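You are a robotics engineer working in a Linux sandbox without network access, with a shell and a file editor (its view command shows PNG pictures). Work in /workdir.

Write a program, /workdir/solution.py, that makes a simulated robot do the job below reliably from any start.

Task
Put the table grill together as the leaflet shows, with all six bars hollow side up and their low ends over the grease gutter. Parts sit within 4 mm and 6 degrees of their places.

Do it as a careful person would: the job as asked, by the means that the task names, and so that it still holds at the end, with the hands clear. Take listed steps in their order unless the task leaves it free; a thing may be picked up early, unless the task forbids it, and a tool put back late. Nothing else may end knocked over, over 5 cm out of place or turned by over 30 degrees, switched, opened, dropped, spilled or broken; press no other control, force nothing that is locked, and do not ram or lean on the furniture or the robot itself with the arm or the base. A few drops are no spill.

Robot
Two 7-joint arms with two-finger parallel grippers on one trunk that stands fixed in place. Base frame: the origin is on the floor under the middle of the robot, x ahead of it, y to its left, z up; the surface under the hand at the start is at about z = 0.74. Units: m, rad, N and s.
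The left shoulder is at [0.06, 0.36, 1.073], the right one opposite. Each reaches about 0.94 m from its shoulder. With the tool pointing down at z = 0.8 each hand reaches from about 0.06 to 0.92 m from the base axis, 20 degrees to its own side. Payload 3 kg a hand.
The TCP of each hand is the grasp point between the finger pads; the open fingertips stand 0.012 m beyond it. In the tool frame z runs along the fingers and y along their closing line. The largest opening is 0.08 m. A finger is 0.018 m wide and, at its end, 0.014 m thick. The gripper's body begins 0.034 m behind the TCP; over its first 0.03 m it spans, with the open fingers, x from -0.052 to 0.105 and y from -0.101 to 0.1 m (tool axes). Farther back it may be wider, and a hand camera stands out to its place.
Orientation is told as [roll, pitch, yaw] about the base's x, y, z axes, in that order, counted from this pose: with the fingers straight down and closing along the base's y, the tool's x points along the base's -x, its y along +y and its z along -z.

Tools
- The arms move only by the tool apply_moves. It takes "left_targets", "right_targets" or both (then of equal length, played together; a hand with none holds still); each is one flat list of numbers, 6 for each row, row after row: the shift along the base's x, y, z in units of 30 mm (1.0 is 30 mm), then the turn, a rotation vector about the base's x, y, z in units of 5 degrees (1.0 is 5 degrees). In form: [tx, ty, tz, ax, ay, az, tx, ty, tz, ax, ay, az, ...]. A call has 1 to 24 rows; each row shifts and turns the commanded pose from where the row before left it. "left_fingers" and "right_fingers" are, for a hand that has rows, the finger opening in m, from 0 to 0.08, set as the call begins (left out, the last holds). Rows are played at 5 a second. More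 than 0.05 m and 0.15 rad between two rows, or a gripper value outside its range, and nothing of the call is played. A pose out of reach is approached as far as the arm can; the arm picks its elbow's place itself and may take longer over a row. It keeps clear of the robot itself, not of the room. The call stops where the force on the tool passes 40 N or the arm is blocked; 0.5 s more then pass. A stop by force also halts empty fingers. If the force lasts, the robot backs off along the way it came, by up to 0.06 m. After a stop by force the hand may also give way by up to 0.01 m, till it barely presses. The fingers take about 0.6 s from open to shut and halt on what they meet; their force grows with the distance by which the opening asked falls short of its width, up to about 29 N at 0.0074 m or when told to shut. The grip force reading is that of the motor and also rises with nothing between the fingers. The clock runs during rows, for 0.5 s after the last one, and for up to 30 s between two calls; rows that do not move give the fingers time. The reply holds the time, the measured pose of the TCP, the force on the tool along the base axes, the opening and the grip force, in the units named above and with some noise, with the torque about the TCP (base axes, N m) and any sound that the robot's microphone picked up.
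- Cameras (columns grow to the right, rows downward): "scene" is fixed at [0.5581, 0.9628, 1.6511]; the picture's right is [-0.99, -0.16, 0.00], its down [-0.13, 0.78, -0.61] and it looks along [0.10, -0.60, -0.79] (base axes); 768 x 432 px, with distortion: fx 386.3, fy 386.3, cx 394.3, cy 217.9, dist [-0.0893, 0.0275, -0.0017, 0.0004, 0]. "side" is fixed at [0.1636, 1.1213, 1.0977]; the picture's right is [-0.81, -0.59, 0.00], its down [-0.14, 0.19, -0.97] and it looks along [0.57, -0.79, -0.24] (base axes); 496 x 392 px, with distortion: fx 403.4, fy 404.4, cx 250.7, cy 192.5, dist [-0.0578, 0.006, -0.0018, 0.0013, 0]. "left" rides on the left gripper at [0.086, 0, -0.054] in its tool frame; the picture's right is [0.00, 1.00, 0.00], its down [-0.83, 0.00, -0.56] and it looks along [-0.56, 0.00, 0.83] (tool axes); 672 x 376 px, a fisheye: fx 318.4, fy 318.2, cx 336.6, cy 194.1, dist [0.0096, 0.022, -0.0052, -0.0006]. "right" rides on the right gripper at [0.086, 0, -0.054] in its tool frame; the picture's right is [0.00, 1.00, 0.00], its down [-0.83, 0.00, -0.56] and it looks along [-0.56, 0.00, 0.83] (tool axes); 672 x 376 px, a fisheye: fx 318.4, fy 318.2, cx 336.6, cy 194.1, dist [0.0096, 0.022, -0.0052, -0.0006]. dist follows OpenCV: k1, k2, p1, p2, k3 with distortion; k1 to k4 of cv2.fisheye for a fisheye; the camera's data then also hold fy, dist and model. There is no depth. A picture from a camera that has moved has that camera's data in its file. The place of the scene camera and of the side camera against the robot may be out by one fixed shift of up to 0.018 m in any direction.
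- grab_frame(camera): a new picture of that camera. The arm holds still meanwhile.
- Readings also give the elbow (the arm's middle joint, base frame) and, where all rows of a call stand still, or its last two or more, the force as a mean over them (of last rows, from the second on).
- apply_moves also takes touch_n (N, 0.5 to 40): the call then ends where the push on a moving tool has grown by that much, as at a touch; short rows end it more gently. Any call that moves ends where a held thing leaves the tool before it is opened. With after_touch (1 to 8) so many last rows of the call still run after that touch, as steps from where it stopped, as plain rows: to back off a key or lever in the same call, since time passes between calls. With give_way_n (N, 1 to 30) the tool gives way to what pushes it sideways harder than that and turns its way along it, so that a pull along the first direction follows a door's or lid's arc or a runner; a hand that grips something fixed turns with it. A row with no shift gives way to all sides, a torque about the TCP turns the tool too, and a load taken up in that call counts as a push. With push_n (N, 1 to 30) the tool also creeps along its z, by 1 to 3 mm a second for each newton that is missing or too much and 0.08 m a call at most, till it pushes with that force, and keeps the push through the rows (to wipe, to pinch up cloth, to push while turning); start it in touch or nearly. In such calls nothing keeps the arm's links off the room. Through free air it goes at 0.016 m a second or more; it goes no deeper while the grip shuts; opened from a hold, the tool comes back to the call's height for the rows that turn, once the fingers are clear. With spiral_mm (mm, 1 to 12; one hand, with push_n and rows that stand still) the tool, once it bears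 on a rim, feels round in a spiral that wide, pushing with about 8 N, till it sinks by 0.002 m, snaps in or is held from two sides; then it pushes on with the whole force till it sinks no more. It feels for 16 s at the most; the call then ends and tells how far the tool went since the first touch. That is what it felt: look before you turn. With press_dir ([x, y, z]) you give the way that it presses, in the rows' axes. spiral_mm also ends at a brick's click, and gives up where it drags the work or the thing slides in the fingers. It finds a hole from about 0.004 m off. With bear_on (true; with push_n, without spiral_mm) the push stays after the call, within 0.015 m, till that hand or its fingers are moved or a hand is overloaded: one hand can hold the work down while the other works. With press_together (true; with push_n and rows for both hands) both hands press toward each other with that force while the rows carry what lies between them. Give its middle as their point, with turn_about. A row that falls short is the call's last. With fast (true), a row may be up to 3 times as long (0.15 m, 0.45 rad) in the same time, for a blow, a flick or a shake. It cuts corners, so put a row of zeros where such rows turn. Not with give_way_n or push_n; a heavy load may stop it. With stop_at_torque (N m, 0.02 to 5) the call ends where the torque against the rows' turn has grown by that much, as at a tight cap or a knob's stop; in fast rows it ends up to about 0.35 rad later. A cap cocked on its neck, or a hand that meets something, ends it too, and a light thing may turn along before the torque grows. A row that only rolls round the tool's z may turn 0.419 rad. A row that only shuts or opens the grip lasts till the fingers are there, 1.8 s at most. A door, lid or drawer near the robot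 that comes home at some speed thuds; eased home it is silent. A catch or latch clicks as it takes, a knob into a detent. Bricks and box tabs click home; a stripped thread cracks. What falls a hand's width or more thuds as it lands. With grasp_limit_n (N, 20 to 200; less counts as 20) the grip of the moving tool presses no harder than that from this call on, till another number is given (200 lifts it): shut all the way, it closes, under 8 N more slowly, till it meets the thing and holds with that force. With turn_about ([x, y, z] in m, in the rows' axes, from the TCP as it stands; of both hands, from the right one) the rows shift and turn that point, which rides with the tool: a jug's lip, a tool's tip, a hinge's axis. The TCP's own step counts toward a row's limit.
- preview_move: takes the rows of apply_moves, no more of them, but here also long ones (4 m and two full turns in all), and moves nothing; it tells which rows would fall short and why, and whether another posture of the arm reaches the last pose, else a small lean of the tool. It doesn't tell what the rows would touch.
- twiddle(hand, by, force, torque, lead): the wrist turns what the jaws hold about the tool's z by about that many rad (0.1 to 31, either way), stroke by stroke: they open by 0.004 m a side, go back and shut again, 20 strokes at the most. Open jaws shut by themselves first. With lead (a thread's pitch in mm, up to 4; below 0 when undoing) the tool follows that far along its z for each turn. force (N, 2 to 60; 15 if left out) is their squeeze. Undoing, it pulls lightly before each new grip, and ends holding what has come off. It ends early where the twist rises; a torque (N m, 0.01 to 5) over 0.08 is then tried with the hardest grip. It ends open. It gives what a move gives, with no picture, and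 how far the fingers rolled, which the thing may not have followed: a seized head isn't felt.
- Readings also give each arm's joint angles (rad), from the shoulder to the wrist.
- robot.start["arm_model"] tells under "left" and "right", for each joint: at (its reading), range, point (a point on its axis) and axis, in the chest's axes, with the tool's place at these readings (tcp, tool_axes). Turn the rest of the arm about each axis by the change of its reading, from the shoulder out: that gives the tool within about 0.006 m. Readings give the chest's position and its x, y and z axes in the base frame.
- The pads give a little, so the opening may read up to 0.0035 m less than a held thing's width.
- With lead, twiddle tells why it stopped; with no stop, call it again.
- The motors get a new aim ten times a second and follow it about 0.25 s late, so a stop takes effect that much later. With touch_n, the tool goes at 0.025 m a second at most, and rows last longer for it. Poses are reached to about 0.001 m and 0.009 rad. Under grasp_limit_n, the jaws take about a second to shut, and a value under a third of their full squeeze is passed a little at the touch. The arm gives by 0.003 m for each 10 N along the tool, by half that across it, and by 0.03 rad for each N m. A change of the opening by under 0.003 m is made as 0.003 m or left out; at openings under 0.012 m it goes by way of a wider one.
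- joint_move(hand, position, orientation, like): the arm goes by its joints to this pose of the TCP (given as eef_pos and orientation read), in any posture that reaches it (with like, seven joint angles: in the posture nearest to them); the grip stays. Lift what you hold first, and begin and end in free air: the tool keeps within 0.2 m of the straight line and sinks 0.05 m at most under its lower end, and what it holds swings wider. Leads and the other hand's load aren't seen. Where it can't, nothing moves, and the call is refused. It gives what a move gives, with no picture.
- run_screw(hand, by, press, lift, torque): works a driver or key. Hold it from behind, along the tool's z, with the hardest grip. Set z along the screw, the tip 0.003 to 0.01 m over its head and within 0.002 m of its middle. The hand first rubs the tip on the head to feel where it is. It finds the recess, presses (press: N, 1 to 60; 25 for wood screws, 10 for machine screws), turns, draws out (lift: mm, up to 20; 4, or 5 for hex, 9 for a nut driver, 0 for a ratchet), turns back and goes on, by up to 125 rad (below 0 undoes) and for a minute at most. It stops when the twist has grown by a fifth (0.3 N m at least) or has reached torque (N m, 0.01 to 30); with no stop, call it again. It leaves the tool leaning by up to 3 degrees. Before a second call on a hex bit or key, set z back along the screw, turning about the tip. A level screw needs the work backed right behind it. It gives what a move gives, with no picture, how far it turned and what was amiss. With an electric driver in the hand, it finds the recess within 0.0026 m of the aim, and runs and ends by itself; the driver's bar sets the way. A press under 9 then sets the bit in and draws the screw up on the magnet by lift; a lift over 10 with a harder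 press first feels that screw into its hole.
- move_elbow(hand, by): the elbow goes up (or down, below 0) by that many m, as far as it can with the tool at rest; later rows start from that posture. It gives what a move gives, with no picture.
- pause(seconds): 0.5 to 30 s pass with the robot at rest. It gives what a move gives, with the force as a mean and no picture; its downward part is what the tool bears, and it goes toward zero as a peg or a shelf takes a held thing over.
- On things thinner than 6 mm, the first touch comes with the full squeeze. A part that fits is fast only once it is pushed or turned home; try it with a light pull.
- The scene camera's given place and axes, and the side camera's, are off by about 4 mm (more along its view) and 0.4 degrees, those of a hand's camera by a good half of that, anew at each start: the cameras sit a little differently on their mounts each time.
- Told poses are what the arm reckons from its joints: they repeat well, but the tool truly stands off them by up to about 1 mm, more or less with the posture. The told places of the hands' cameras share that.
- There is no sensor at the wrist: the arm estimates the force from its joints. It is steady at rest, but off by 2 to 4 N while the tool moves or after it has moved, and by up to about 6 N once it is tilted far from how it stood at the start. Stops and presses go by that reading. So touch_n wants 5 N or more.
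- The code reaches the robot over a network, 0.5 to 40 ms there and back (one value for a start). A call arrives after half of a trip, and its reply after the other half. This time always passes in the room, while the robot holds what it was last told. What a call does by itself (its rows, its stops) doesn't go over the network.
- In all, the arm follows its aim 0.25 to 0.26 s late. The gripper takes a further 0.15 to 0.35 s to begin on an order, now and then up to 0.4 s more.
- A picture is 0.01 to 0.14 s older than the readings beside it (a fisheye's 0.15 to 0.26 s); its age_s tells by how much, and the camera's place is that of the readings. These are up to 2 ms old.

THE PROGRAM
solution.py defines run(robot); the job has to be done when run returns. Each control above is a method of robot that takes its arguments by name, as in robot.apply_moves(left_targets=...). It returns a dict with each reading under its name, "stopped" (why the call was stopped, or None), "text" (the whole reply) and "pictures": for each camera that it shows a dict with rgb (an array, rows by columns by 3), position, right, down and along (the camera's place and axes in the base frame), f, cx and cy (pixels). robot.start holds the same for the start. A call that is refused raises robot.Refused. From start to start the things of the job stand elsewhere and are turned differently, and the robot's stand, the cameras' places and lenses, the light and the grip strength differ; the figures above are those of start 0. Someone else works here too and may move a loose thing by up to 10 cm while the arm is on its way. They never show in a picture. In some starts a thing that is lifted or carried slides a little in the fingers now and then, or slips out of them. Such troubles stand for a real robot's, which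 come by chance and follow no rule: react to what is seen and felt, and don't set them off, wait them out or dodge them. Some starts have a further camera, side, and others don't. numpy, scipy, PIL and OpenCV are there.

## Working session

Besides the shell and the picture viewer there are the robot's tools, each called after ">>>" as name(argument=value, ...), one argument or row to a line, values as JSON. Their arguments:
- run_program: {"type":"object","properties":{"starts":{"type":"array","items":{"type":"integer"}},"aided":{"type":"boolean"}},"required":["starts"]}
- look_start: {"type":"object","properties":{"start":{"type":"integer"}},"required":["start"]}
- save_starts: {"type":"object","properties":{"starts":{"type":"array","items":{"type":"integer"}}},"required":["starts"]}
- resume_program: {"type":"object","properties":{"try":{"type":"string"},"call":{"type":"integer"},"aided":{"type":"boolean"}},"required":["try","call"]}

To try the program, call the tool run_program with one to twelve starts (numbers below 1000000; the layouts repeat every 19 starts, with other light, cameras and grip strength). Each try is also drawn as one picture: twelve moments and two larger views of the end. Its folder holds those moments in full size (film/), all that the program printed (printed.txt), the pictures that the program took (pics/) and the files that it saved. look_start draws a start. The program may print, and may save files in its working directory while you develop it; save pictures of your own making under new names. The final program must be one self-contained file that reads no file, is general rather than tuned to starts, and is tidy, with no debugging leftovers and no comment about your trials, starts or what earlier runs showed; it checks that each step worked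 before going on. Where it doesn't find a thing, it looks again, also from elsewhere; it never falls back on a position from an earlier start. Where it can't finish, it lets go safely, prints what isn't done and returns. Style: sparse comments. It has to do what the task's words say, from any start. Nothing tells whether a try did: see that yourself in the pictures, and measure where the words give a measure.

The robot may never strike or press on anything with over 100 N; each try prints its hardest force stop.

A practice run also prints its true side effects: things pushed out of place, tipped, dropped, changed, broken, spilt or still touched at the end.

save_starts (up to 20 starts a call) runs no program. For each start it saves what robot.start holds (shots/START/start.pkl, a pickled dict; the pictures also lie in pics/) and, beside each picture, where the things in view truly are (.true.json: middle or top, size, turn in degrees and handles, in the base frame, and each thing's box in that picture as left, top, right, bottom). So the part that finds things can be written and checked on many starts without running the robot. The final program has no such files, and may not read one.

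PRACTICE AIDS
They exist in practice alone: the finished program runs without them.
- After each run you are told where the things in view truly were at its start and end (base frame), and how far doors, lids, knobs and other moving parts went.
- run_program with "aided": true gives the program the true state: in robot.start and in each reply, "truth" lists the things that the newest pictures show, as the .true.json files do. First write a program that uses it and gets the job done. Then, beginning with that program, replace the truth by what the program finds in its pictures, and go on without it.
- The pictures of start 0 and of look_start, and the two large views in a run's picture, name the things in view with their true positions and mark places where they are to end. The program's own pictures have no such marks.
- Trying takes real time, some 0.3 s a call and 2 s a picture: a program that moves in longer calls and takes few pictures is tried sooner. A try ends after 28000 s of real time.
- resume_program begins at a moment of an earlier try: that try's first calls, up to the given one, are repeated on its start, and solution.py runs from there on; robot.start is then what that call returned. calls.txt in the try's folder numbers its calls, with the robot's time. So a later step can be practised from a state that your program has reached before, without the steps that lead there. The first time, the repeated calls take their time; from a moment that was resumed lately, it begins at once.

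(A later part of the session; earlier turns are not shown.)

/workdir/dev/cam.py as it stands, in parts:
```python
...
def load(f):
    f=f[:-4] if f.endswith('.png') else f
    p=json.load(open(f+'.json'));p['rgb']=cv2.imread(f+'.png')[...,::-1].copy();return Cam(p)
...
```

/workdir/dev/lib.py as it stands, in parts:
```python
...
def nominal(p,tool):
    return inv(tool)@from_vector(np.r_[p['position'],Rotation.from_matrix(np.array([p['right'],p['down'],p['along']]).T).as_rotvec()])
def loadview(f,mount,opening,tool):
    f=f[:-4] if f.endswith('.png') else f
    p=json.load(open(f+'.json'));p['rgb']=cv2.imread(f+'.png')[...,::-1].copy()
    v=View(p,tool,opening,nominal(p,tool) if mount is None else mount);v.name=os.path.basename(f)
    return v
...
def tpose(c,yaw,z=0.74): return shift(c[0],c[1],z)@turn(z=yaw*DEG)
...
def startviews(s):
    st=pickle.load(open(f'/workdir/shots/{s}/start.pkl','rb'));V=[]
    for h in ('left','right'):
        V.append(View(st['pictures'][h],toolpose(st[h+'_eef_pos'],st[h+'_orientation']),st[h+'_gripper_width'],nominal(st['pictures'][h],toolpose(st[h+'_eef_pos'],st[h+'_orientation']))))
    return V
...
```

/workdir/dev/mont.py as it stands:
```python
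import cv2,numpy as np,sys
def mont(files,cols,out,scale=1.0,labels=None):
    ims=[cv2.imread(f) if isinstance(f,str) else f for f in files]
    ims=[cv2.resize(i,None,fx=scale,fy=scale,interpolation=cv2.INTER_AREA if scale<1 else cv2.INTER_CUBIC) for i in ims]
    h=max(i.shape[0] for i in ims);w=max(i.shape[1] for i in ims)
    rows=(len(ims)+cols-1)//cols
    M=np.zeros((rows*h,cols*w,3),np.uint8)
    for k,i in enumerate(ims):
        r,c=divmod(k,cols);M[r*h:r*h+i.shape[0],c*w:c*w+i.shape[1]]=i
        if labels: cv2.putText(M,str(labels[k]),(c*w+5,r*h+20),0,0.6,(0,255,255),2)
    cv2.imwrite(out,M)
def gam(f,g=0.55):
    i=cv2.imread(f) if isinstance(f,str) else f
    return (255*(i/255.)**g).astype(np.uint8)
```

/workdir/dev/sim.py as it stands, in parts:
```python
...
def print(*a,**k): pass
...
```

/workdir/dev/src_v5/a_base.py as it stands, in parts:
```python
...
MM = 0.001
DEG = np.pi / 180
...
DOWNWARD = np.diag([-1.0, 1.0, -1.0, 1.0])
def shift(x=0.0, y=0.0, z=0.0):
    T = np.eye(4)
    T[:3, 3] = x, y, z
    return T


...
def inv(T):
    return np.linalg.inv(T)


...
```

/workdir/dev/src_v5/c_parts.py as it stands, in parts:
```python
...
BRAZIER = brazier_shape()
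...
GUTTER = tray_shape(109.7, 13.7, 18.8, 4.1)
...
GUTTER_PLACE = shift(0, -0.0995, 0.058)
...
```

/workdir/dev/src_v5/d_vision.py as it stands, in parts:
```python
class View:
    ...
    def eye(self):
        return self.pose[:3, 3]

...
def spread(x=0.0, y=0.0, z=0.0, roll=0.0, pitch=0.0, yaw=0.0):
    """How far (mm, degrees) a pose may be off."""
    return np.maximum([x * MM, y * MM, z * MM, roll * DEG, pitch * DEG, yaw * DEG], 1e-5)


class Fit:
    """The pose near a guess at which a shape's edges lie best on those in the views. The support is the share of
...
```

View /workdir/runs/063_start356/film.png

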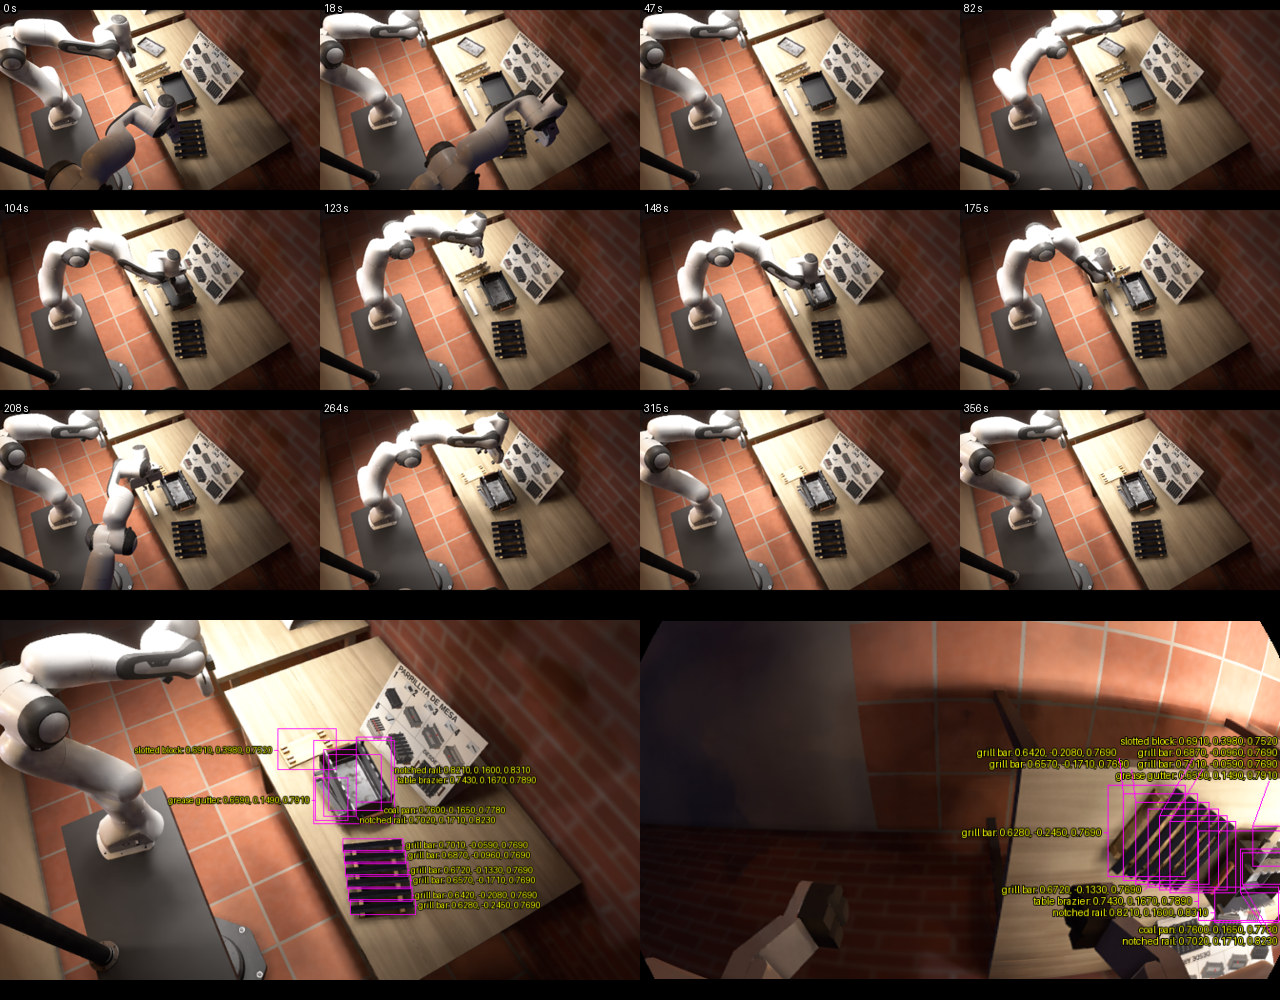

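```bash
cd /workdir/dev && python3 - <<'P'
from mont import *
import glob
d='/workdir/runs/063_start356/pics/'
fs=[f for n in ('120','123','130','134','137','141','143','147','149') for f in glob.glob(d+n+'_*.png')]
mont([gam(f,0.7) for f in fs],3,'m1.png',0.9,[f.split('/')[-1] for f in fs])
P
cat mkresume.py; cat ../exp/state.py | head -30
```

```text
import sys,json,glob,pickle
d=glob.glob('/workdir/runs/'+sys.argv[1]+'*')[0];call=int(sys.argv[2])
s=[x for x in json.load(open(d+'/snaps.json')) if x['call']<=call][-1]
n=int(d.split('start')[-1].split('_')[0])
st=pickle.load(open(f'/workdir/shots/{n%19}/start.pkl','rb'))
import numpy as np
def plain(x):
    if isinstance(x,dict): return {k:plain(v) for k,v in x.items()}
    if isinstance(x,(list,tuple,np.ndarray)): return [plain(v) for v in x]
    return x.item() if hasattr(x,'item') else x
s['extra']=s.get('extra') or {k:plain(st[k]) for k in ('arm_model','chest position')}
open('/workdir/exp/state.py','w').write('STATE='+repr(s)+'''
def restore(self):
    if not JOB: JOB.append(self)
    S=self.scene;S.front=tuple(STATE['front']);T=list(S.things);self.overview=True
    if not STATE.get('v'): T[1],T[2]=T[2],T[1]
    for a,m in zip(self.arms,STATE['mounts']): a.mount[:]=m
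    for t,d in zip(T,STATE['things']):
        c=d['carrier'];t.seat=d['seat'] and np.array(d['seat']);t.place=d['place'];t.lost=d['lost']
        if d.get('flat'): t.become(FLAT_KIND)
        t.carrier=None if c is None else {a.name:a for a in self.arms}[c] if isinstance(c,str) else T[c]
    for k in ('goal','origin'):
        b=STATE.get(k)
        if b: setattr(self,k,Berth(np.array(b[0]),None if b[1] is None else T[b[1]],b[2]))
    self.arranged=True
    if 'after_restore' in globals(): after_restore(self)
Job.survey=restore
_spy=Spy.__init__
def spy(s,r):
    _spy(s,r);s.start=dict(STATE['extra'],**r.start);NCALL[0]=%d
    s.start['pictures']={a:r.grab_frame(camera=a)['pictures'][a] for a in ('left','right')}
Spy.__init__=spy
'''%call)
print('snapshot at call',s['call'])
STATE={'call': 202, 'view': 70, 'front': [0.5680000000000002, 0.0], 'mounts': [[[0.002077354802580433, -0.8261437117066006, -0.5634556346374255, 0.08777264718062669], [0.9999967846891328, 0.0008967158255383092, 0.00237202700731302, 0.0012459550740934254], [-0.0014543756115217778, -0.5634587504940963, 0.8261429181946738, -0.06043988492681391], [0.0, 0.0, 0.0, 1.0]], [[-0.0020566511967453354, -0.8262269118562371, -0.563333702444972, 0.08794897640082193], [0.9999793264554383, -0.005131278728269843, 0.0038751310095281937, -0.00040462237574371846], [-0.006092359771314134, -0.5633140865477433, 0.8262203840678942, -0.05761893109733397], [0.0, 0.0, 0.0, 1.0]]], 'things': [{'seat': [[0.06223934190356172, 0.9980612527893092, 2.1781299380746157e-07, 0.6765449450039144], [-0.9980612527892786, 0.062239341903628495, -3.144112806117099e-07, 0.21788509576876527], [-3.273582540110462e-07, -1.9782195828093578e-07, 0.9999999999999262, 0.7404741756941546], [0.0, 0.0, 0.0, 1.0]], 'pose': [[0.06223934190356172, 0.9980612527893092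, 2.1781299380746157e-07, 0.6765449450039144], [-0.9980612527892786, 0.062239341903628495, -3.144112806117099e-07, 0.21788509576876527], [-3.273582540110462e-07, -1.9782195828093578e-07, 0.9999999999999262, 0.7404741756941546], [0.0, 0.0, 0.0, 1.0]], 'carrier': None, 'place': None, 'lost': False}, {'seat': [[0.9999316981649977, 0.011687557694584709, -7.23478833796123e-09, 0.7790291729271575], [-0.011687557694584615, 0.9999316981649977, 1.3069985525963629e-08, 0.5075635485853295], [7.3870503985414e-09, -1.2984535815861335e-08, 0.9999999999999996, 0.7399159330613735], [0.0, 0.0, 0.0, 1.0]], 'pose': [[0.9999316981649977, 0.011687557694584709, -7.23478833796123e-09, 0.7790291729271575], [-0.011687557694584615, 0.9999316981649977, 1.3069985525963629e-08, 0.5075635485853295], [7.3870503985414e-09, -1.2984535815861335e-08, 0.9999999999999996, 0.7399159330613735], [0.0, 0.0, 0.0, 1.0]], 'carrier': None, 'place': None, 'lost': False}, {'seat': [[-0.9226607350364671, 0.38561271766107835, 5.957856514983983e-08, 0.7232753493688607], [-0.38561271766108274, -0.9226607350364597, -1.154851922708804e-07, -0.10347545126933623], [1.043824387239043e-08, -1.2952790480825672e-07, 0.9999999999999913, 0.7415330851442641], [0.0, 0.0, 0.0, 1.0]], 'pose': [[-0.9226607350364671, 0.38561271766107835, 5.957856514983983e-08, 0.7232753493688607], [-0.38561271766108274, -0.9226607350364597, -1.154851922708804e-07, -0.10347545126933623], [1.043824387239043e-08, -1.2952790480825672e-07, 0.9999999999999913, 0.7415330851442641], [0.0, 0.0, 0.0, 1.0]], 'carrier': None, 'place': None, 'lost': False}, {'seat': [[0.9999961382223508, -0.0027791258310950516, 1.7528124008976153e-08, -8.992135391561185e-05], [0.0027791258310950182, 0.999996138222351, 1.656220549539837e-09, 8.088342896050982e-05], [-1.753265916456987e-08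, -1.6075012913780683e-09, 0.9999999999999998, 0.02389617556977819], [0.0, 0.0, 0.0, 1.0]], 'pose': [[0.06501283935770026, 0.997884427535876, 2.2055694226715335e-07, 0.6766200801793594], [-0.9978844275358397, 0.06501283935777132, -3.318023399421038e-07, 0.21797986940606906], [-3.4543942110504253e-07, -1.9851892584815248e-07, 0.9999999999999198, 0.7643703512773671], [0.0, 0.0, 0.0, 1.0]], 'carrier': 0, 'place': 0, 'lost': False}, {'seat': [[0.9999997607447256, 0.0006917436604810067, 1.0950976223534804e-06, 0.000714191758453192], [-0.0006917436471721287, 0.9999947099569811, 0.0031782933752157834, 0.06021526217513118], [1.1034724642143806e-06, -0.003178293372319154, 0.9999949492122553, 0.07003001066922643], [0.0, 0.0, 0.0, 1.0]], 'pose': [[0.06154892448160559, 0.9980990259802672, 0.0031724174378488425, 0.7366879310859479], [-0.9981040676675726, 0.06154861110973493, 0.0001964075038526128, 0.22092002491970097], [7.762511306083538e-07, -0.0031784914196787105, 0.9999949485830868, 0.8105041742176783], [0.0, 0.0, 0.0, 1.0]], 'carrier': 0, 'place': 0, 'lost': False}, {'seat': [[0.9999972498276494, 0.0023452743054517564, 5.056637176669028e-06, 0.0006616234795237264], [-0.002345275368903045, 0.9999888838415124, 0.004090461691497339, -0.060039543051568445], [4.536673736214621e-06, -0.004090462301229315, 0.9999916340137954, 0.062041670231981816], [0.0, 0.0, 0.0, 1.0]], 'pose': [[0.05989844226280936, 0.9981961256206417, 0.004083063853244219, 0.6166629959724037], [-0.9982044763457866, 0.05989792391589354, 0.000249226401475099, 0.21348791385559185], [4.2097803294610434e-06, -0.004090660888733176, 0.9999916332028831, 0.802515857586684], [0.0, 0.0, 0.0, 1.0]], 'carrier': 0, 'place': 1, 'lost': False}, {'seat': [[0.9999974054646786, -0.0022779516919459505, -2.5360841298952903e-09, -0.0009311608594333165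], [0.002277951691945994, 0.9999974054646789, -2.4166242808741433e-10, -0.09969406221489174], [2.5366280452732285e-09, 2.3588472395163545e-10, 0.9999999999999999, 0.05799008258696037], [0.0, 0.0, 0.0, 1.0]], 'pose': [[0.06451271574084848, 0.9979168850699414, 2.1741395569447576e-07, 0.5769862221659602], [-0.9979168850699112, 0.06451271574091452, -3.118951542183345e-07, 0.21260954028598925], [-3.252714054877905e-07, -1.9683985401232915e-07, 0.999999999999927, 0.7984642783076086], [0.0, 0.0, 0.0, 1.0]], 'carrier': 0, 'place': 0, 'lost': False}, {'seat': [[1.0, 0.0, 0.0, 0.0], [0.0, 1.0, 0.0, -0.1], [0.0, 0.0, 1.0, 0.021], [0.0, 0.0, 0.0, 1.0]], 'pose': [[-0.9226607350364671, 0.38561271766107835, 5.957856514983983e-08, 0.6847140788539028], [-0.38561271766108274, -0.9226607350364597, -1.154851922708804e-07, -0.01120938019087929], [1.043824387239043e-08, -1.2952790480825672e-07, 0.9999999999999913, 0.7625330980970544], [0.0, 0.0, 0.0, 1.0]], 'carrier': 2, 'place': None, 'lost': False}, {'seat': [[1.0, 0.0, 0.0, 0.0], [0.0, 1.0, 0.0, -0.060000000000000005], [0.0, 0.0, 1.0, 0.021], [0.0, 0.0, 0.0, 1.0]], 'pose': [[-0.9226607350364671, 0.38561271766107835, 5.957856514983983e-08, 0.7001385875603459], [-0.38561271766108274, -0.9226607350364597, -1.154851922708804e-07, -0.048115809592337674], [1.043824387239043e-08, -1.2952790480825672e-07, 0.9999999999999913, 0.7625330929159382], [0.0, 0.0, 0.0, 1.0]], 'carrier': 2, 'place': None, 'lost': False}, {'seat': [[1.0, 0.0, 0.0, 0.0], [0.0, 1.0, 0.0, -0.020000000000000004], [0.0, 0.0, 1.0, 0.021], [0.0, 0.0, 0.0, 1.0]], 'pose': [[-0.9226607350364671, 0.38561271766107835, 5.957856514983983e-08, 0.715563096266789], [-0.38561271766108274, -0.9226607350364597, -1.154851922708804e-07, -0.08502223899379607], [1.043824387239043e-08, -1.2952790480825672e-07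, 0.9999999999999913, 0.762533087734822], [0.0, 0.0, 0.0, 1.0]], 'carrier': 2, 'place': None, 'lost': False}, {'seat': [[1.0, 0.0, 0.0, 0.0], [0.0, 1.0, 0.0, 0.01999999999999999], [0.0, 0.0, 1.0, 0.021], [0.0, 0.0, 0.0, 1.0]], 'pose': [[-0.9226607350364671, 0.38561271766107835, 5.957856514983983e-08, 0.7309876049732321], [-0.38561271766108274, -0.9226607350364597, -1.154851922708804e-07, -0.12192866839525446], [1.043824387239043e-08, -1.2952790480825672e-07, 0.9999999999999913, 0.7625330825537058], [0.0, 0.0, 0.0, 1.0]], 'carrier': 2, 'place': None, 'lost': False}, {'seat': [[1.0, 0.0, 0.0, 0.0], [0.0, 1.0, 0.0, 0.06], [0.0, 0.0, 1.0, 0.021], [0.0, 0.0, 0.0, 1.0]], 'pose': [[-0.9226607350364671, 0.38561271766107835, 5.957856514983983e-08, 0.7464121136796753], [-0.38561271766108274, -0.9226607350364597, -1.154851922708804e-07, -0.15883509779671284], [1.043824387239043e-08, -1.2952790480825672e-07, 0.9999999999999913, 0.7625330773725896], [0.0, 0.0, 0.0, 1.0]], 'carrier': 2, 'place': None, 'lost': False}, {'seat': [[1.0, 0.0, 0.0, 0.0], [0.0, 1.0, 0.0, 0.1], [0.0, 0.0, 1.0, 0.021], [0.0, 0.0, 0.0, 1.0]], 'pose': [[-0.9226607350364671, 0.38561271766107835, 5.957856514983983e-08, 0.7618366223861185], [-0.38561271766108274, -0.9226607350364597, -1.154851922708804e-07, -0.19574152719817123], [1.043824387239043e-08, -1.2952790480825672e-07, 0.9999999999999913, 0.7625330721914734], [0.0, 0.0, 0.0, 1.0]], 'carrier': 2, 'place': None, 'lost': False}], 'goal': [[[1.0, 0.0, 0.0, 0.0], [0.0, 1.0, 0.0, -0.0995], [0.0, 0.0, 1.0, 0.058], [0.0, 0.0, 0.0, 1.0]], 0, 0], 'origin': [[[-0.0044951845661655165, 0.9999898966068188, -3.417905290535885e-09, 0.8225970016951623], [-0.9999898966068185, -0.004495184566165613, -2.8369418960701048e-08, 0.3138250348495186], [-2.8384496448419335e-08, 3.2903449838318686e-09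, 0.9999999999999997, 0.7409436620040423], [0.0, 0.0, 0.0, 1.0]], None, None], 'extra': {'arm_model': {'left': {'at': [0.0857, -0.35238, 0.12147, 2.54294, 0.05131, 0.94876, 0.1686], 'range': [[-2.86234, 2.86234], [-1.72788, 1.72788], [-2.86234, 2.86234], [0.10472, 3.03687], [-2.86234, 2.86234], [-0.57596, 3.12414], [-3.64774, 2.07694]], 'point': [[0.06, 0.36, 0.0], [0.06, 0.36, 0.0], [-0.0487, 0.3693, 0.2966], [0.027, 0.3528, 0.3248], [0.3813, 0.2878, 0.1682], [0.3813, 0.2878, 0.1682], [0.4681, 0.2729, 0.0613]], 'axis': [[0.0, 0.0, -1.0], [0.0856, 0.9963, 0.0], [0.3439, -0.0296, -0.9385], [0.1983, 0.9793, 0.0418], [-0.8013, 0.1374, 0.5823], [0.1691, 0.9856, 0.0002], [-0.0006, -0.0001, 1.0]], 'slides': [False, False, False, False, False, False, False], 'tcp': [0.4682, 0.2729, -0.0387], 'tool_axes': [[-1.0, 0.0014, -0.0006], [0.0014, 1.0, 0.0001], [0.0006, 0.0001, -1.0]]}, 'right': {'at': [0.26424, 0.0, 0.07191, 2.14606, 0.00035, 0.99606, 0.33632], 'range': [[-2.86234, 2.86234], [-1.72788, 1.72788], [-2.86234, 2.86234], [0.10472, 3.03687], [-2.86234, 2.86234], [-0.57596, 3.12414], [-3.64774, 2.07694]], 'point': [[0.06, -0.36, 0.0], [0.06, -0.36, 0.0], [0.06, -0.36, 0.316], [0.1379, -0.3328, 0.316], [0.4844, -0.2117, 0.1763], [0.4844, -0.2117, 0.1763], [0.5674, -0.1827, 0.0692]], 'axis': [[0.0, 0.0, 1.0], [-0.2611, 0.9653, 0.0], [0.0001, 0.0, 1.0], [-0.3298, 0.944, 0.0], [0.7921, 0.2768, -0.5441], [-0.3297, 0.9441, 0.0003], [-0.0007, 0.0, -1.0]], 'slides': [False, False, False, False, False, False, False], 'tcp': [0.5674, -0.1827, -0.0308], 'tool_axes': [[-1.0, 0.0004, 0.0007], [0.0004, 1.0, 0.0], [-0.0007, 0.0, -1.0]]}}, 'chest position': [0.0, 0.0, 1.073]}}
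def restore(self):
    if not JOB: JOB.append(self)
    S=self.scene;S.front=tuple(STATE['front']);T=list(S.things);self.overview=True
    if not STATE.get('v'): T[1],T[2]=T[2],T[1]
    for a,m in zip(self.arms,STATE['mounts']): a.mount[:]=m
    for t,d in zip(T,STATE['things']):
        c=d['carrier'];t.seat=d['seat'] and np.array(d['seat']);t.place=d['place'];t.lost=d['lost']
        t.carrier=None if c is None else {a.name:a for a in self.arms}[c] if isinstance(c,str) else T[c]
    for k in ('goal','origin'):
        b=STATE.get(k)
        if b: setattr(self,k,Berth(np.array(b[0]),None if b[1] is None else T[b[1]],b[2]))
    self.arranged=True
    if 'after_restore' in globals(): after_restore(self)
Job.survey=restore
_spy=Spy.__init__
def spy(s,r):
    _spy(s,r);s.start=dict(STATE['extra'],**r.start);NCALL[0]=202
    s.start['pictures']={a:r.grab_frame(camera=a)['pictures'][a] for a in ('left','right')}
Spy.__init__=spy
```

View /workdir/dev/m1.png

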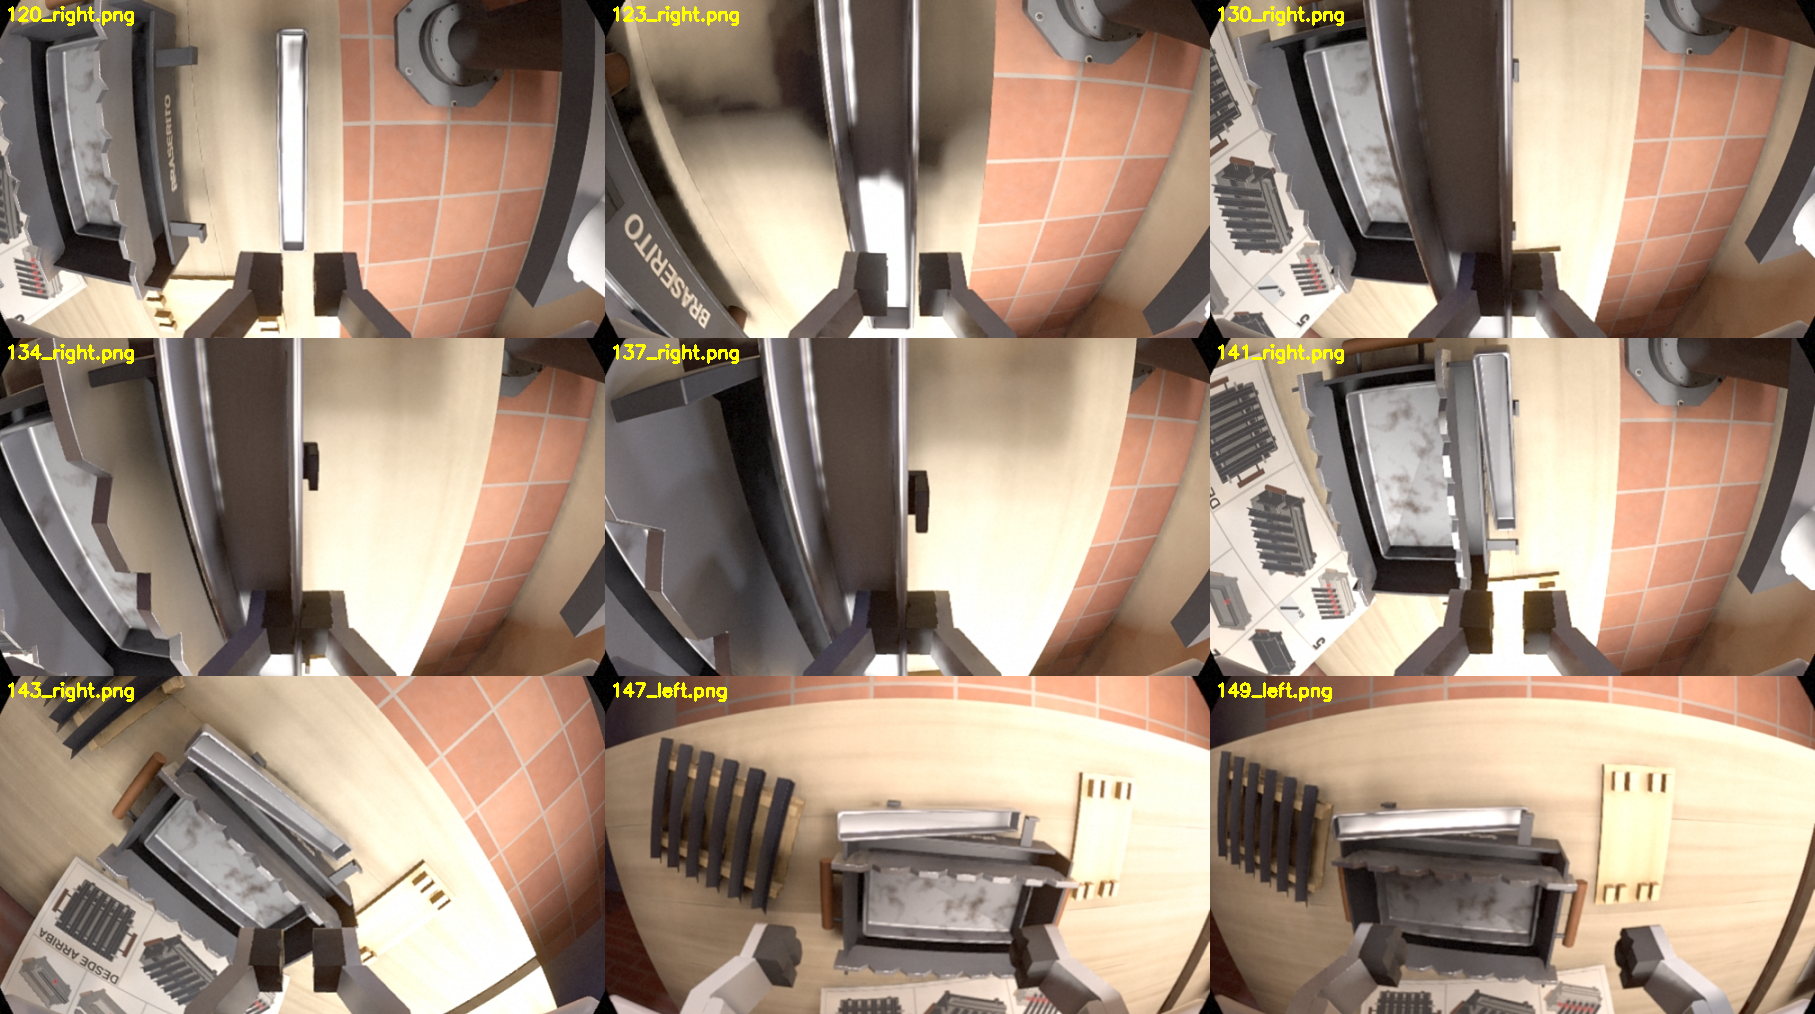

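```bash
cd /workdir/dev && cat > t65.py <<'P'
from lib import *
np.set_printoptions(suppress=True,precision=1,linewidth=200)
d='/workdir/runs/063_start356/pics/'
mount=startviews(0)[1].mount
def lv(n,opening):
    p=json.load(open(d+n+'_right.json'));cam=nominal(p,np.eye(4));return loadview(d+n+'_right.png',mount,opening,cam@inv(mount))
B=tpose((0.743,0.167),-95)@shift(y=0.018);G0=tpose((0.569,0.191),-93)
V={n:lv(n,o) for n,o in (('120',.011),('123',.011),('130',.003),('134',.003),('137',.003),('141',.011))}
f=lambda T:'%s %s'%(T[:3,3]/MM,Rotation.from_matrix(T[:3,:3]@DOWNWARD[:3,:3]).as_euler('xyz')/DEG)
print('pick, tool in gutter frame',f(inv(G0)@V['123'].tool))
for n in ('130','134','137'): print(n,'tool in place frame',f(inv(B@GUTTER_PLACE)@V[n].tool))
P
OMP_NUM_THREADS=1 python3 t65.py; python3 - <<'P'
import sys;sys.path.insert(0,'/workdir/dev')
from mont import *
d='/workdir/runs/063_start356/pics/'
mont([gam(d+n+'_right.png',0.6)[250:376,230:430] for n in ('123','130','134','137')],2,'/workdir/dev/m1.png',4,['123','130','134','137'])
P
```

```text
pick, tool in gutter frame [ 38.1 -11.6  44.5] [ -0.1   0.1 179.8]
130 tool in place frame [ 38.4 -12.7 141.4] [   0.3    0.3 -179.9]
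134 tool in place frame [ 36.8 -11.6  42.9] [  0.3  -0.  179.9]
137 tool in place frame [ 36.9 -11.7  19. ] [  0.2   0.1 179.9]
```

View /workdir/dev/m1.png

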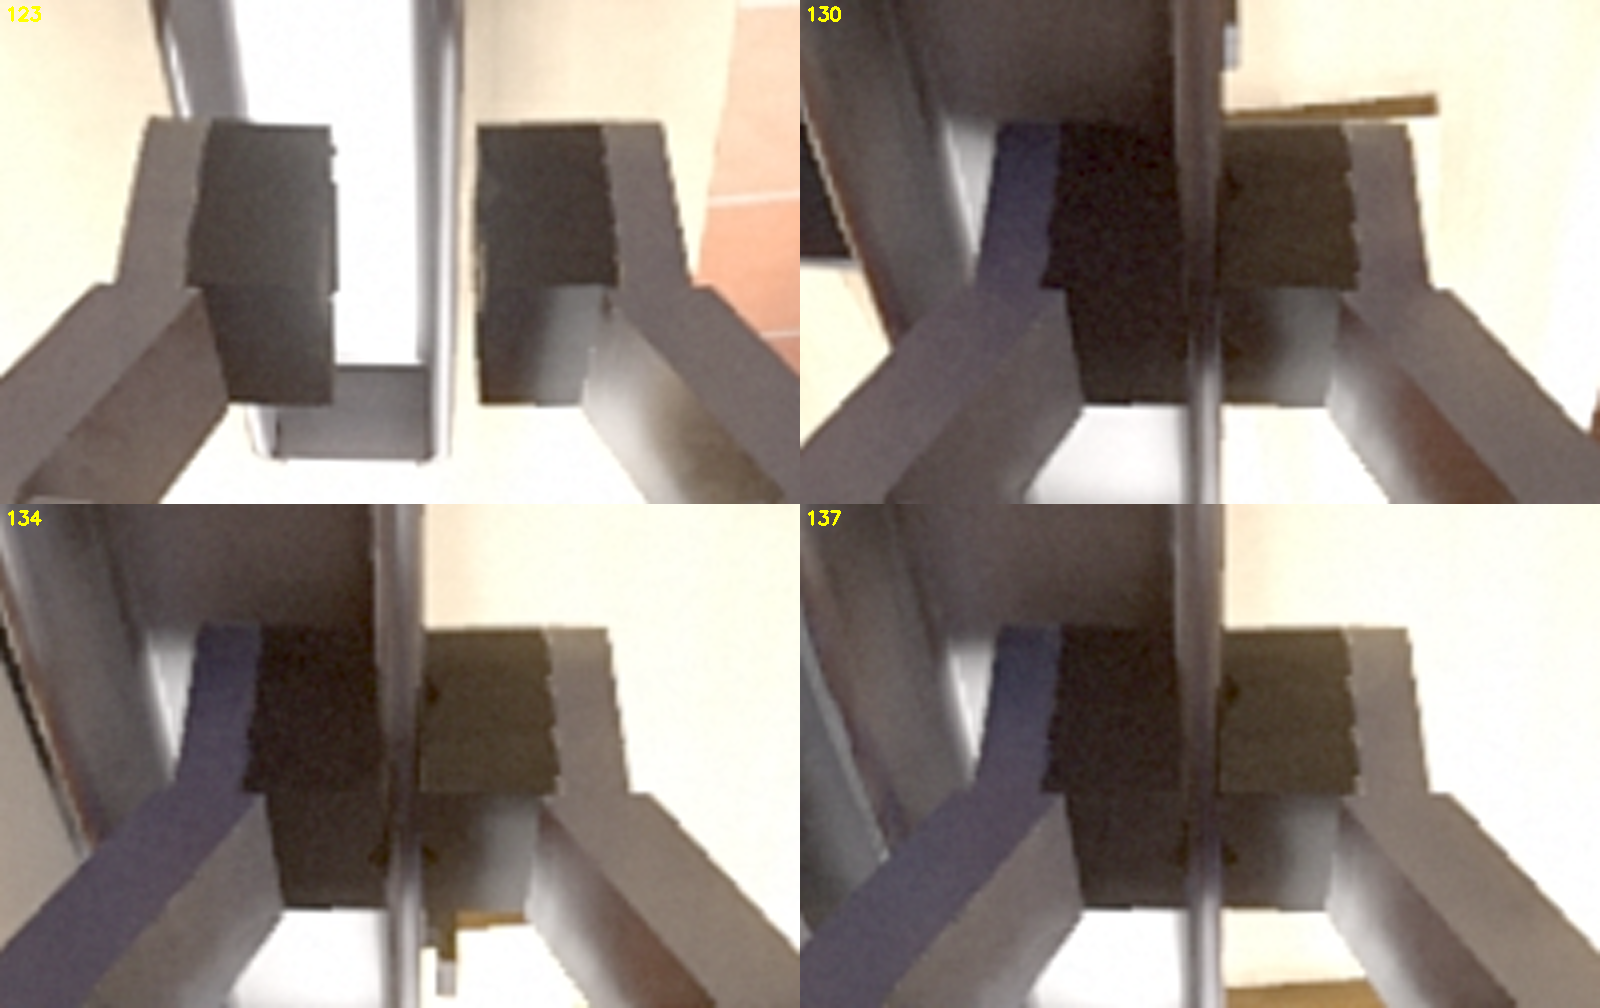

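```bash
cd /workdir/dev && cat >> t65.py <<'P'
for n in ('120','123'):
    print(n)
    for dx in np.arange(-0.02,0.101,0.01):
        F=Fit(GUTTER,G0@shift(dx),[V[n]],spread(3,3,.7,0,0,1),[(BRAZIER,B)])
        print('  guess %+.0f -> %s sup %.2f ends %.2f n %d'%(dx/MM,((inv(G0)@F.pose)[:3,3]/MM),F.support,F.merit-F.support,F.count))
P
OMP_NUM_THREADS=1 python3 t65.py | tail -28
cd ../runs; for k in gutter pan brazier "bar stand" "rail stand"; do echo "== $k: lowest lengthwise shares among accepted fits"; grep -H "fit $k+ v" 04[1-9]*/trace.txt 05*/trace.txt 06*/trace.txt 2>/dev/null | awk '{s=$(NF-4); m=$NF; if (s>0.65) printf "%.2f\n", m-s}' | sort -n | awk '{a[NR]=$1} END{print NR, a[1],a[int(NR*.01)+1],a[int(NR*.03)+1],a[int(NR*.1)+1],a[int(NR*.25)+1],a[int(NR*.5)+1]}'; done
```

```text
120
  guess -20 -> [-7.1  3.7 -0. ] sup 0.83 ends 0.31 n 172
  guess -10 -> [ 3.3  3.6 -0.3] sup 0.99 ends 0.99 n 177
  guess +0 -> [ 3.4  3.6 -0.4] sup 0.99 ends 0.99 n 177
  guess +10 -> [ 3.4  3.6 -0.5] sup 0.99 ends 0.99 n 177
  guess +20 -> [5.4 3.6 0.2] sup 0.93 ends 0.67 n 177
  guess +30 -> [30.   3.5 -0.1] sup 0.77 ends 0.02 n 167
  guess +40 -> [40.   3.4 -0.1] sup 0.76 ends 0.02 n 159
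  guess +50 -> [50.   3.4 -0.1] sup 0.75 ends 0.02 n 151
  guess +60 -> [60.   3.3 -0.1] sup 0.73 ends 0.02 n 147
  guess +70 -> [70.   3.3 -0.2] sup 0.73 ends 0.02 n 139
  guess +80 -> [80.   3.2 -0.1] sup 0.71 ends 0.02 n 131
  guess +90 -> [90.   3.2 -0.2] sup 0.68 ends 0.02 n 127
  guess +100 -> [100.    3.1  -0.2] sup 0.69 ends 0.02 n 119
123
  guess -20 -> [-21.2  -0.6   0.7] sup 0.73 ends 0.26 n 89
  guess -10 -> [-13.9  -0.6   0.8] sup 0.72 ends 0.16 n 94
  guess +0 -> [-0.7 -0.6  0.7] sup 0.70 ends 0.11 n 104
  guess +10 -> [ 8.6 -0.6  0.7] sup 0.75 ends 0.10 n 110
  guess +20 -> [20.  -0.6  0.7] sup 0.95 ends 0.50 n 89
  guess +30 -> [30.  -0.6  0.6] sup 0.94 ends 0.50 n 90
  guess +40 -> [40.  -0.6  0.6] sup 0.94 ends 0.50 n 90
  guess +50 -> [50.  -0.6  0.7] sup 0.96 ends 0.50 n 89
  guess +60 -> [61.8 -0.6  0.5] sup 0.96 ends 0.88 n 110
  guess +70 -> [64.9 -0.7  1. ] sup 0.90 ends 0.72 n 109
  guess +80 -> [80.  -0.7  0.6] sup 0.91 ends 0.16 n 86
  guess +90 -> [89.8 -0.7  0.5] sup 0.98 ends 0.83 n 82
  guess +100 -> [100.   -0.6   0.5] sup 0.89 ends 0.17 n 78
== gutter: lowest lengthwise shares among accepted fits
381 0.08 0.13 0.18 0.32 0.68 0.78
== pan: lowest lengthwise shares among accepted fits
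263 0.50 0.58 0.60 0.64 0.77 0.88
== brazier: lowest lengthwise shares among accepted fits
916 0.50 0.71 0.78 0.84 0.89 0.92
== bar stand: lowest lengthwise shares among accepted fits
780 0.09 0.25 0.58 0.66 0.78 0.88
== rail stand: lowest lengthwise shares among accepted fits
364 0.42 0.49 0.51 0.79 0.86 0.90
```

```bash
cd /workdir; ls src dev exp | head -150; cat src/h_lookout.py
```

```text
dev:
build.sh
cal_ref.pkl
cam.py
cases_b.pkl
cases_br.pkl
crop.py
ctx.sh
e1.py
ed.py
end037.txt
end042.txt
end050.txt
end062.txt
end063.txt
ends037.png
final_v1.py
final_v2.py
final_v3.py
final_v4.py
final_v5.py
fitdims.py
grade.py
grade2.py
grips.py
leaf.npy
lib.py
m1.png
m2.png
mkcases.py
mkresume.py
mont.py
o.txt
o1.txt
o2.txt
o3.txt
overview.py
overview.txt
p1.py
p2.py
p3.py
rect.py
s1.txt
s_bra.txt
s_gut.txt
s_none.txt
s_pan.txt
show.py
sim.py
src_old
src_v3
src_v4
src_v5
src_v5a
t1.py
t10.py
t11.py
t12.py
t13.py
t14.py
t15.py
t16.py
t17.py
t18.py
t19.py
t2.py
t20.py
t21.py
t22.py
t23.py
t24.py
t25.py
t26.py
t27.py
t28.py
t29.py
t3.py
t30.py
t31.py
t32.py
t33.py
t34.py
t35.py
t36.py
t37.py
t4.py
t40.py
t41.py
t42.py
t43.py
t44.py
t45.py
t46.py
t47.py
t48.py
t49.py
t5.py
t50.py
t51.py
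t52.py
t53.py
t54.py
t55.py
t56.py
t57.py
t58.py
t59.py
t6.py
t60.py
t61.py
t62.py
t63.py
t64.py
t65.py
t7.py
t8.py
t9.py
topmap.py
xlib.py

exp:
common.py
e1.py
fresh.py
raw1.py
state.py
trace.py
x1.py
x10.py
x11.py
x12.py
x13.py
x14.py
x15.py
x16.py
x17.py
x18.py
x19.py
x2.py
x9.py

src:
a_base.py
b_shapes.py
c_parts.py
d_vision.py
e_arm.py
f_scene.py
g_plan.py
h_lookout.py
SEEN = 0.65


class Lookout:
    """Keeps the scene in step with what the hands' cameras show."""

    def __init__(self, robot):
        self.arms = [Arm(robot, "left"), Arm(robot, "right")]
        self.scene, self.overview = Scene(), None

    def use(self, arm):
        for other in self.arms:
            if other is not arm and np.linalg.norm((other.pose - other.home)[:3, 3]) > 0.03:
                other.travel(other.home)
        if arm:
            arm.unwind()

    def peer(self, x, ys, distance, arm=None):
        """Pictures of points on the table from above, by default with the arm that is handiest."""
        riders, middle = self.scene.riders, np.array([x, np.mean(ys), TABLE_Z])
        arm = arm or min(self.arms, key=lambda arm: np.linalg.norm(arm.shoulder - middle) - 0.2 * len(riders(arm)))
        self.use(arm)
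        views = []
        for y in ys:
            views.append(arm.overlook(np.array([x, y, TABLE_Z]), DOWNWARD, None if riders(arm) else 0.08, distance))
            views[-1].load = [(part.shape, part.pose) for part in riders(arm)]
        return views

    def scan(self, x, arm):
        return self.peer(x, (0.56, 0.27) if arm.side > 0 else (-0.26, 0.02), 0.38, arm)

    def survey(self):
        first, views = [arm.look() for arm in self.arms], []
        for arm, start in zip(self.arms, first):
            own = self.scan(0.72, arm)
            views += own
            for opening in (0.03, 0.05, 0.015):
                arm.fingers(opening)
                own.append(arm.look())
                if calibrate([start] + own):
                    break
        self.scene.front, self.overview = table_front(first + views), Plan(views)

    def plans(self, thing):
        """Ever more pictures to search for a thing in, beginning where it was last seen."""
        if thing.seat is None:
            yield self.overview
        else:
            last = thing.pose[:2, 3]
            yield Plan(self.peer(last[0], last[1] + np.array([-0.06, 0.06]), 0.36), last - 0.18, last + 0.18)
        for x in (0.76, 0.66, 0.82):
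            self.overview = Plan([view for arm in self.arms for view in self.scan(x, arm)])
            yield self.overview

    def spot(self, thing, plan, aside):
        """Takes a closer look wherever a plan seems to show a lost thing. Tells whether it was there.
        More is asked of a rail, whose notches fit nearly as well a step further on."""
        scene = self.scene
        for berth in scene.search(thing, plan)[:4]:
            views = self.peer(berth.pose[0, 3], [berth.pose[1, 3] + aside], 0.3)
            fit = either_way(scene.whole(thing), berth.pose, views, thing.doubt, scene.blockers(thing))
            if fit.support > (0.76 if thing.kind is RAIL_KIND else SEEN) and (fit.merit > 1.5 or not thing.flat):
                roll = np.arcsin(fit.pose[2, 1])
                thing.put(fit.pose @ turn(x=-roll if abs(roll) < 7 * DEG else 0), berth.carrier)
                thing.place, thing.lost = berth.place, False
                return True
        return False

    def find(self, thing):
        for plan, aside in zip(self.plans(thing), (0, 0.07, -0.07, 0)):
            if self.spot(thing, plan, aside):
                return
            if thing.kind is RAIL_KIND:
                thing.become(FLAT_KIND)
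                if self.spot(thing, plan, aside):
                    return
                thing.become(RAIL_KIND)
        raise Stuck(f"the {thing.name} could not be found")

    def locate(self, thing, views, doubted=()):
        """Updates the pose of something that stands on the table from the last view, and lines up the others.
        The doubted parts on it have no say. Less is asked where it was missed before and then found again."""
        scene, before = self.scene, thing.pose
        doubt = spread(3, 3, 0.7, 0, 0, 1) if len(views) == 1 else spread(2, 2, 0.7, 0, 0, 0.5)
        blockers = scene.blockers(thing) + [(part.shape, part.pose) for part in doubted]
        fit = Fit(scene.whole(thing, doubted), thing.settled, views[-1:], doubt, blockers)
        if fit.support < SEEN - 0.1 * sum(close(before, pose, 4, 2) for pose in thing.missed_at[-2:]):
            thing.lost = True
            thing.missed_at.append(before)
            raise Trouble(f"the {thing.name} is no longer where it was")
        thing.put(fit.pose)
        for view in views[:-1]:
            view.tool = fit.pose @ inv(before) @ view.tool

    def watch(self, view):
        """Makes sure that the things which a picture shows well have not been moved."""
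        scene = self.scene
        for thing in scene.things:
            if thing.carrier is None and thing.shape.edges.size + len(scene.riders(thing)):
                shape = scene.whole(thing)
                if view.sees(carry(thing.pose, shape.points)).mean() > 0.6:
                    self.locate(thing, [view])

    def measure(self, part, views, doubt):
        """Updates the seat of a part on its carrier. Tells whether it was seen there."""
        fit = Fit(part.shape, part.pose, views, doubt, self.scene.blockers(part))
        if fit.support > SEEN:
            part.put(fit.pose, part.carrier)
        return fit.support > SEEN

    def check_hold(self, arm, part):
        if arm.opening < 1.2 * MM:
            part.put(part.pose)
            part.lost = True
            raise Trouble(f"the {part.name} has left the fingers")

    def look_holding(self, arm, part):
        """Takes a picture, and updates how the part lies in the fingers. It may have slid along or down."""
        self.check_hold(arm, part)
        view, blockers, pivot = arm.look(), self.scene.blockers(), inv(part.seat)
        steady = Fit(part.shape, part.pose, [view], spread(1.5, 0.3, 0.7, 1, 0.7, 0.3), blockers, 8, pivot)
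        slid = Fit(part.shape, part.pose, [view], spread(6, 0.4, 4, 3, 6, 0.3), blockers, 32, pivot)
        along, _, up = (inv(steady.pose) @ slid.pose)[:3, 3] / MM
        fit = slid if up < 1 and slid.merit > steady.merit + 0.1 + 0.04 * abs(along) else steady
        if steady.count > 15:
            if fit.support < 0.5:
                part.askew = True
                raise Trouble(f"the {part.name} lies askew in the fingers")
            part.put(fit.pose, arm)
        view.load = [(part.shape, part.pose)]
        return view

    def inspect(self, arm, parts):
        """Measures how parts sit, the most doubtful one being first; from two sides where one seems to be off."""
        views, centre = [], np.mean([part.pose[:3, 3] for part in parts], axis=0)
        for yaw in (0, -40 * DEG * np.sign(wrap(arm.heading(arm.pose)[0] + arm.side))):
            views.append(arm.overlook(centre, turn(z=yaw) @ arm.pose))
            self.locate(self.scene.brazier, views, parts[:1])
            unseen = [part for part in parts if not self.measure(part, views, part.kind.play)]
            parts = [part for part in parts if part in unseen or not part.sits(1.5, 2)]
            if not parts:
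                return
        for part in unseen:
            part.place, part.lost = None, True
```

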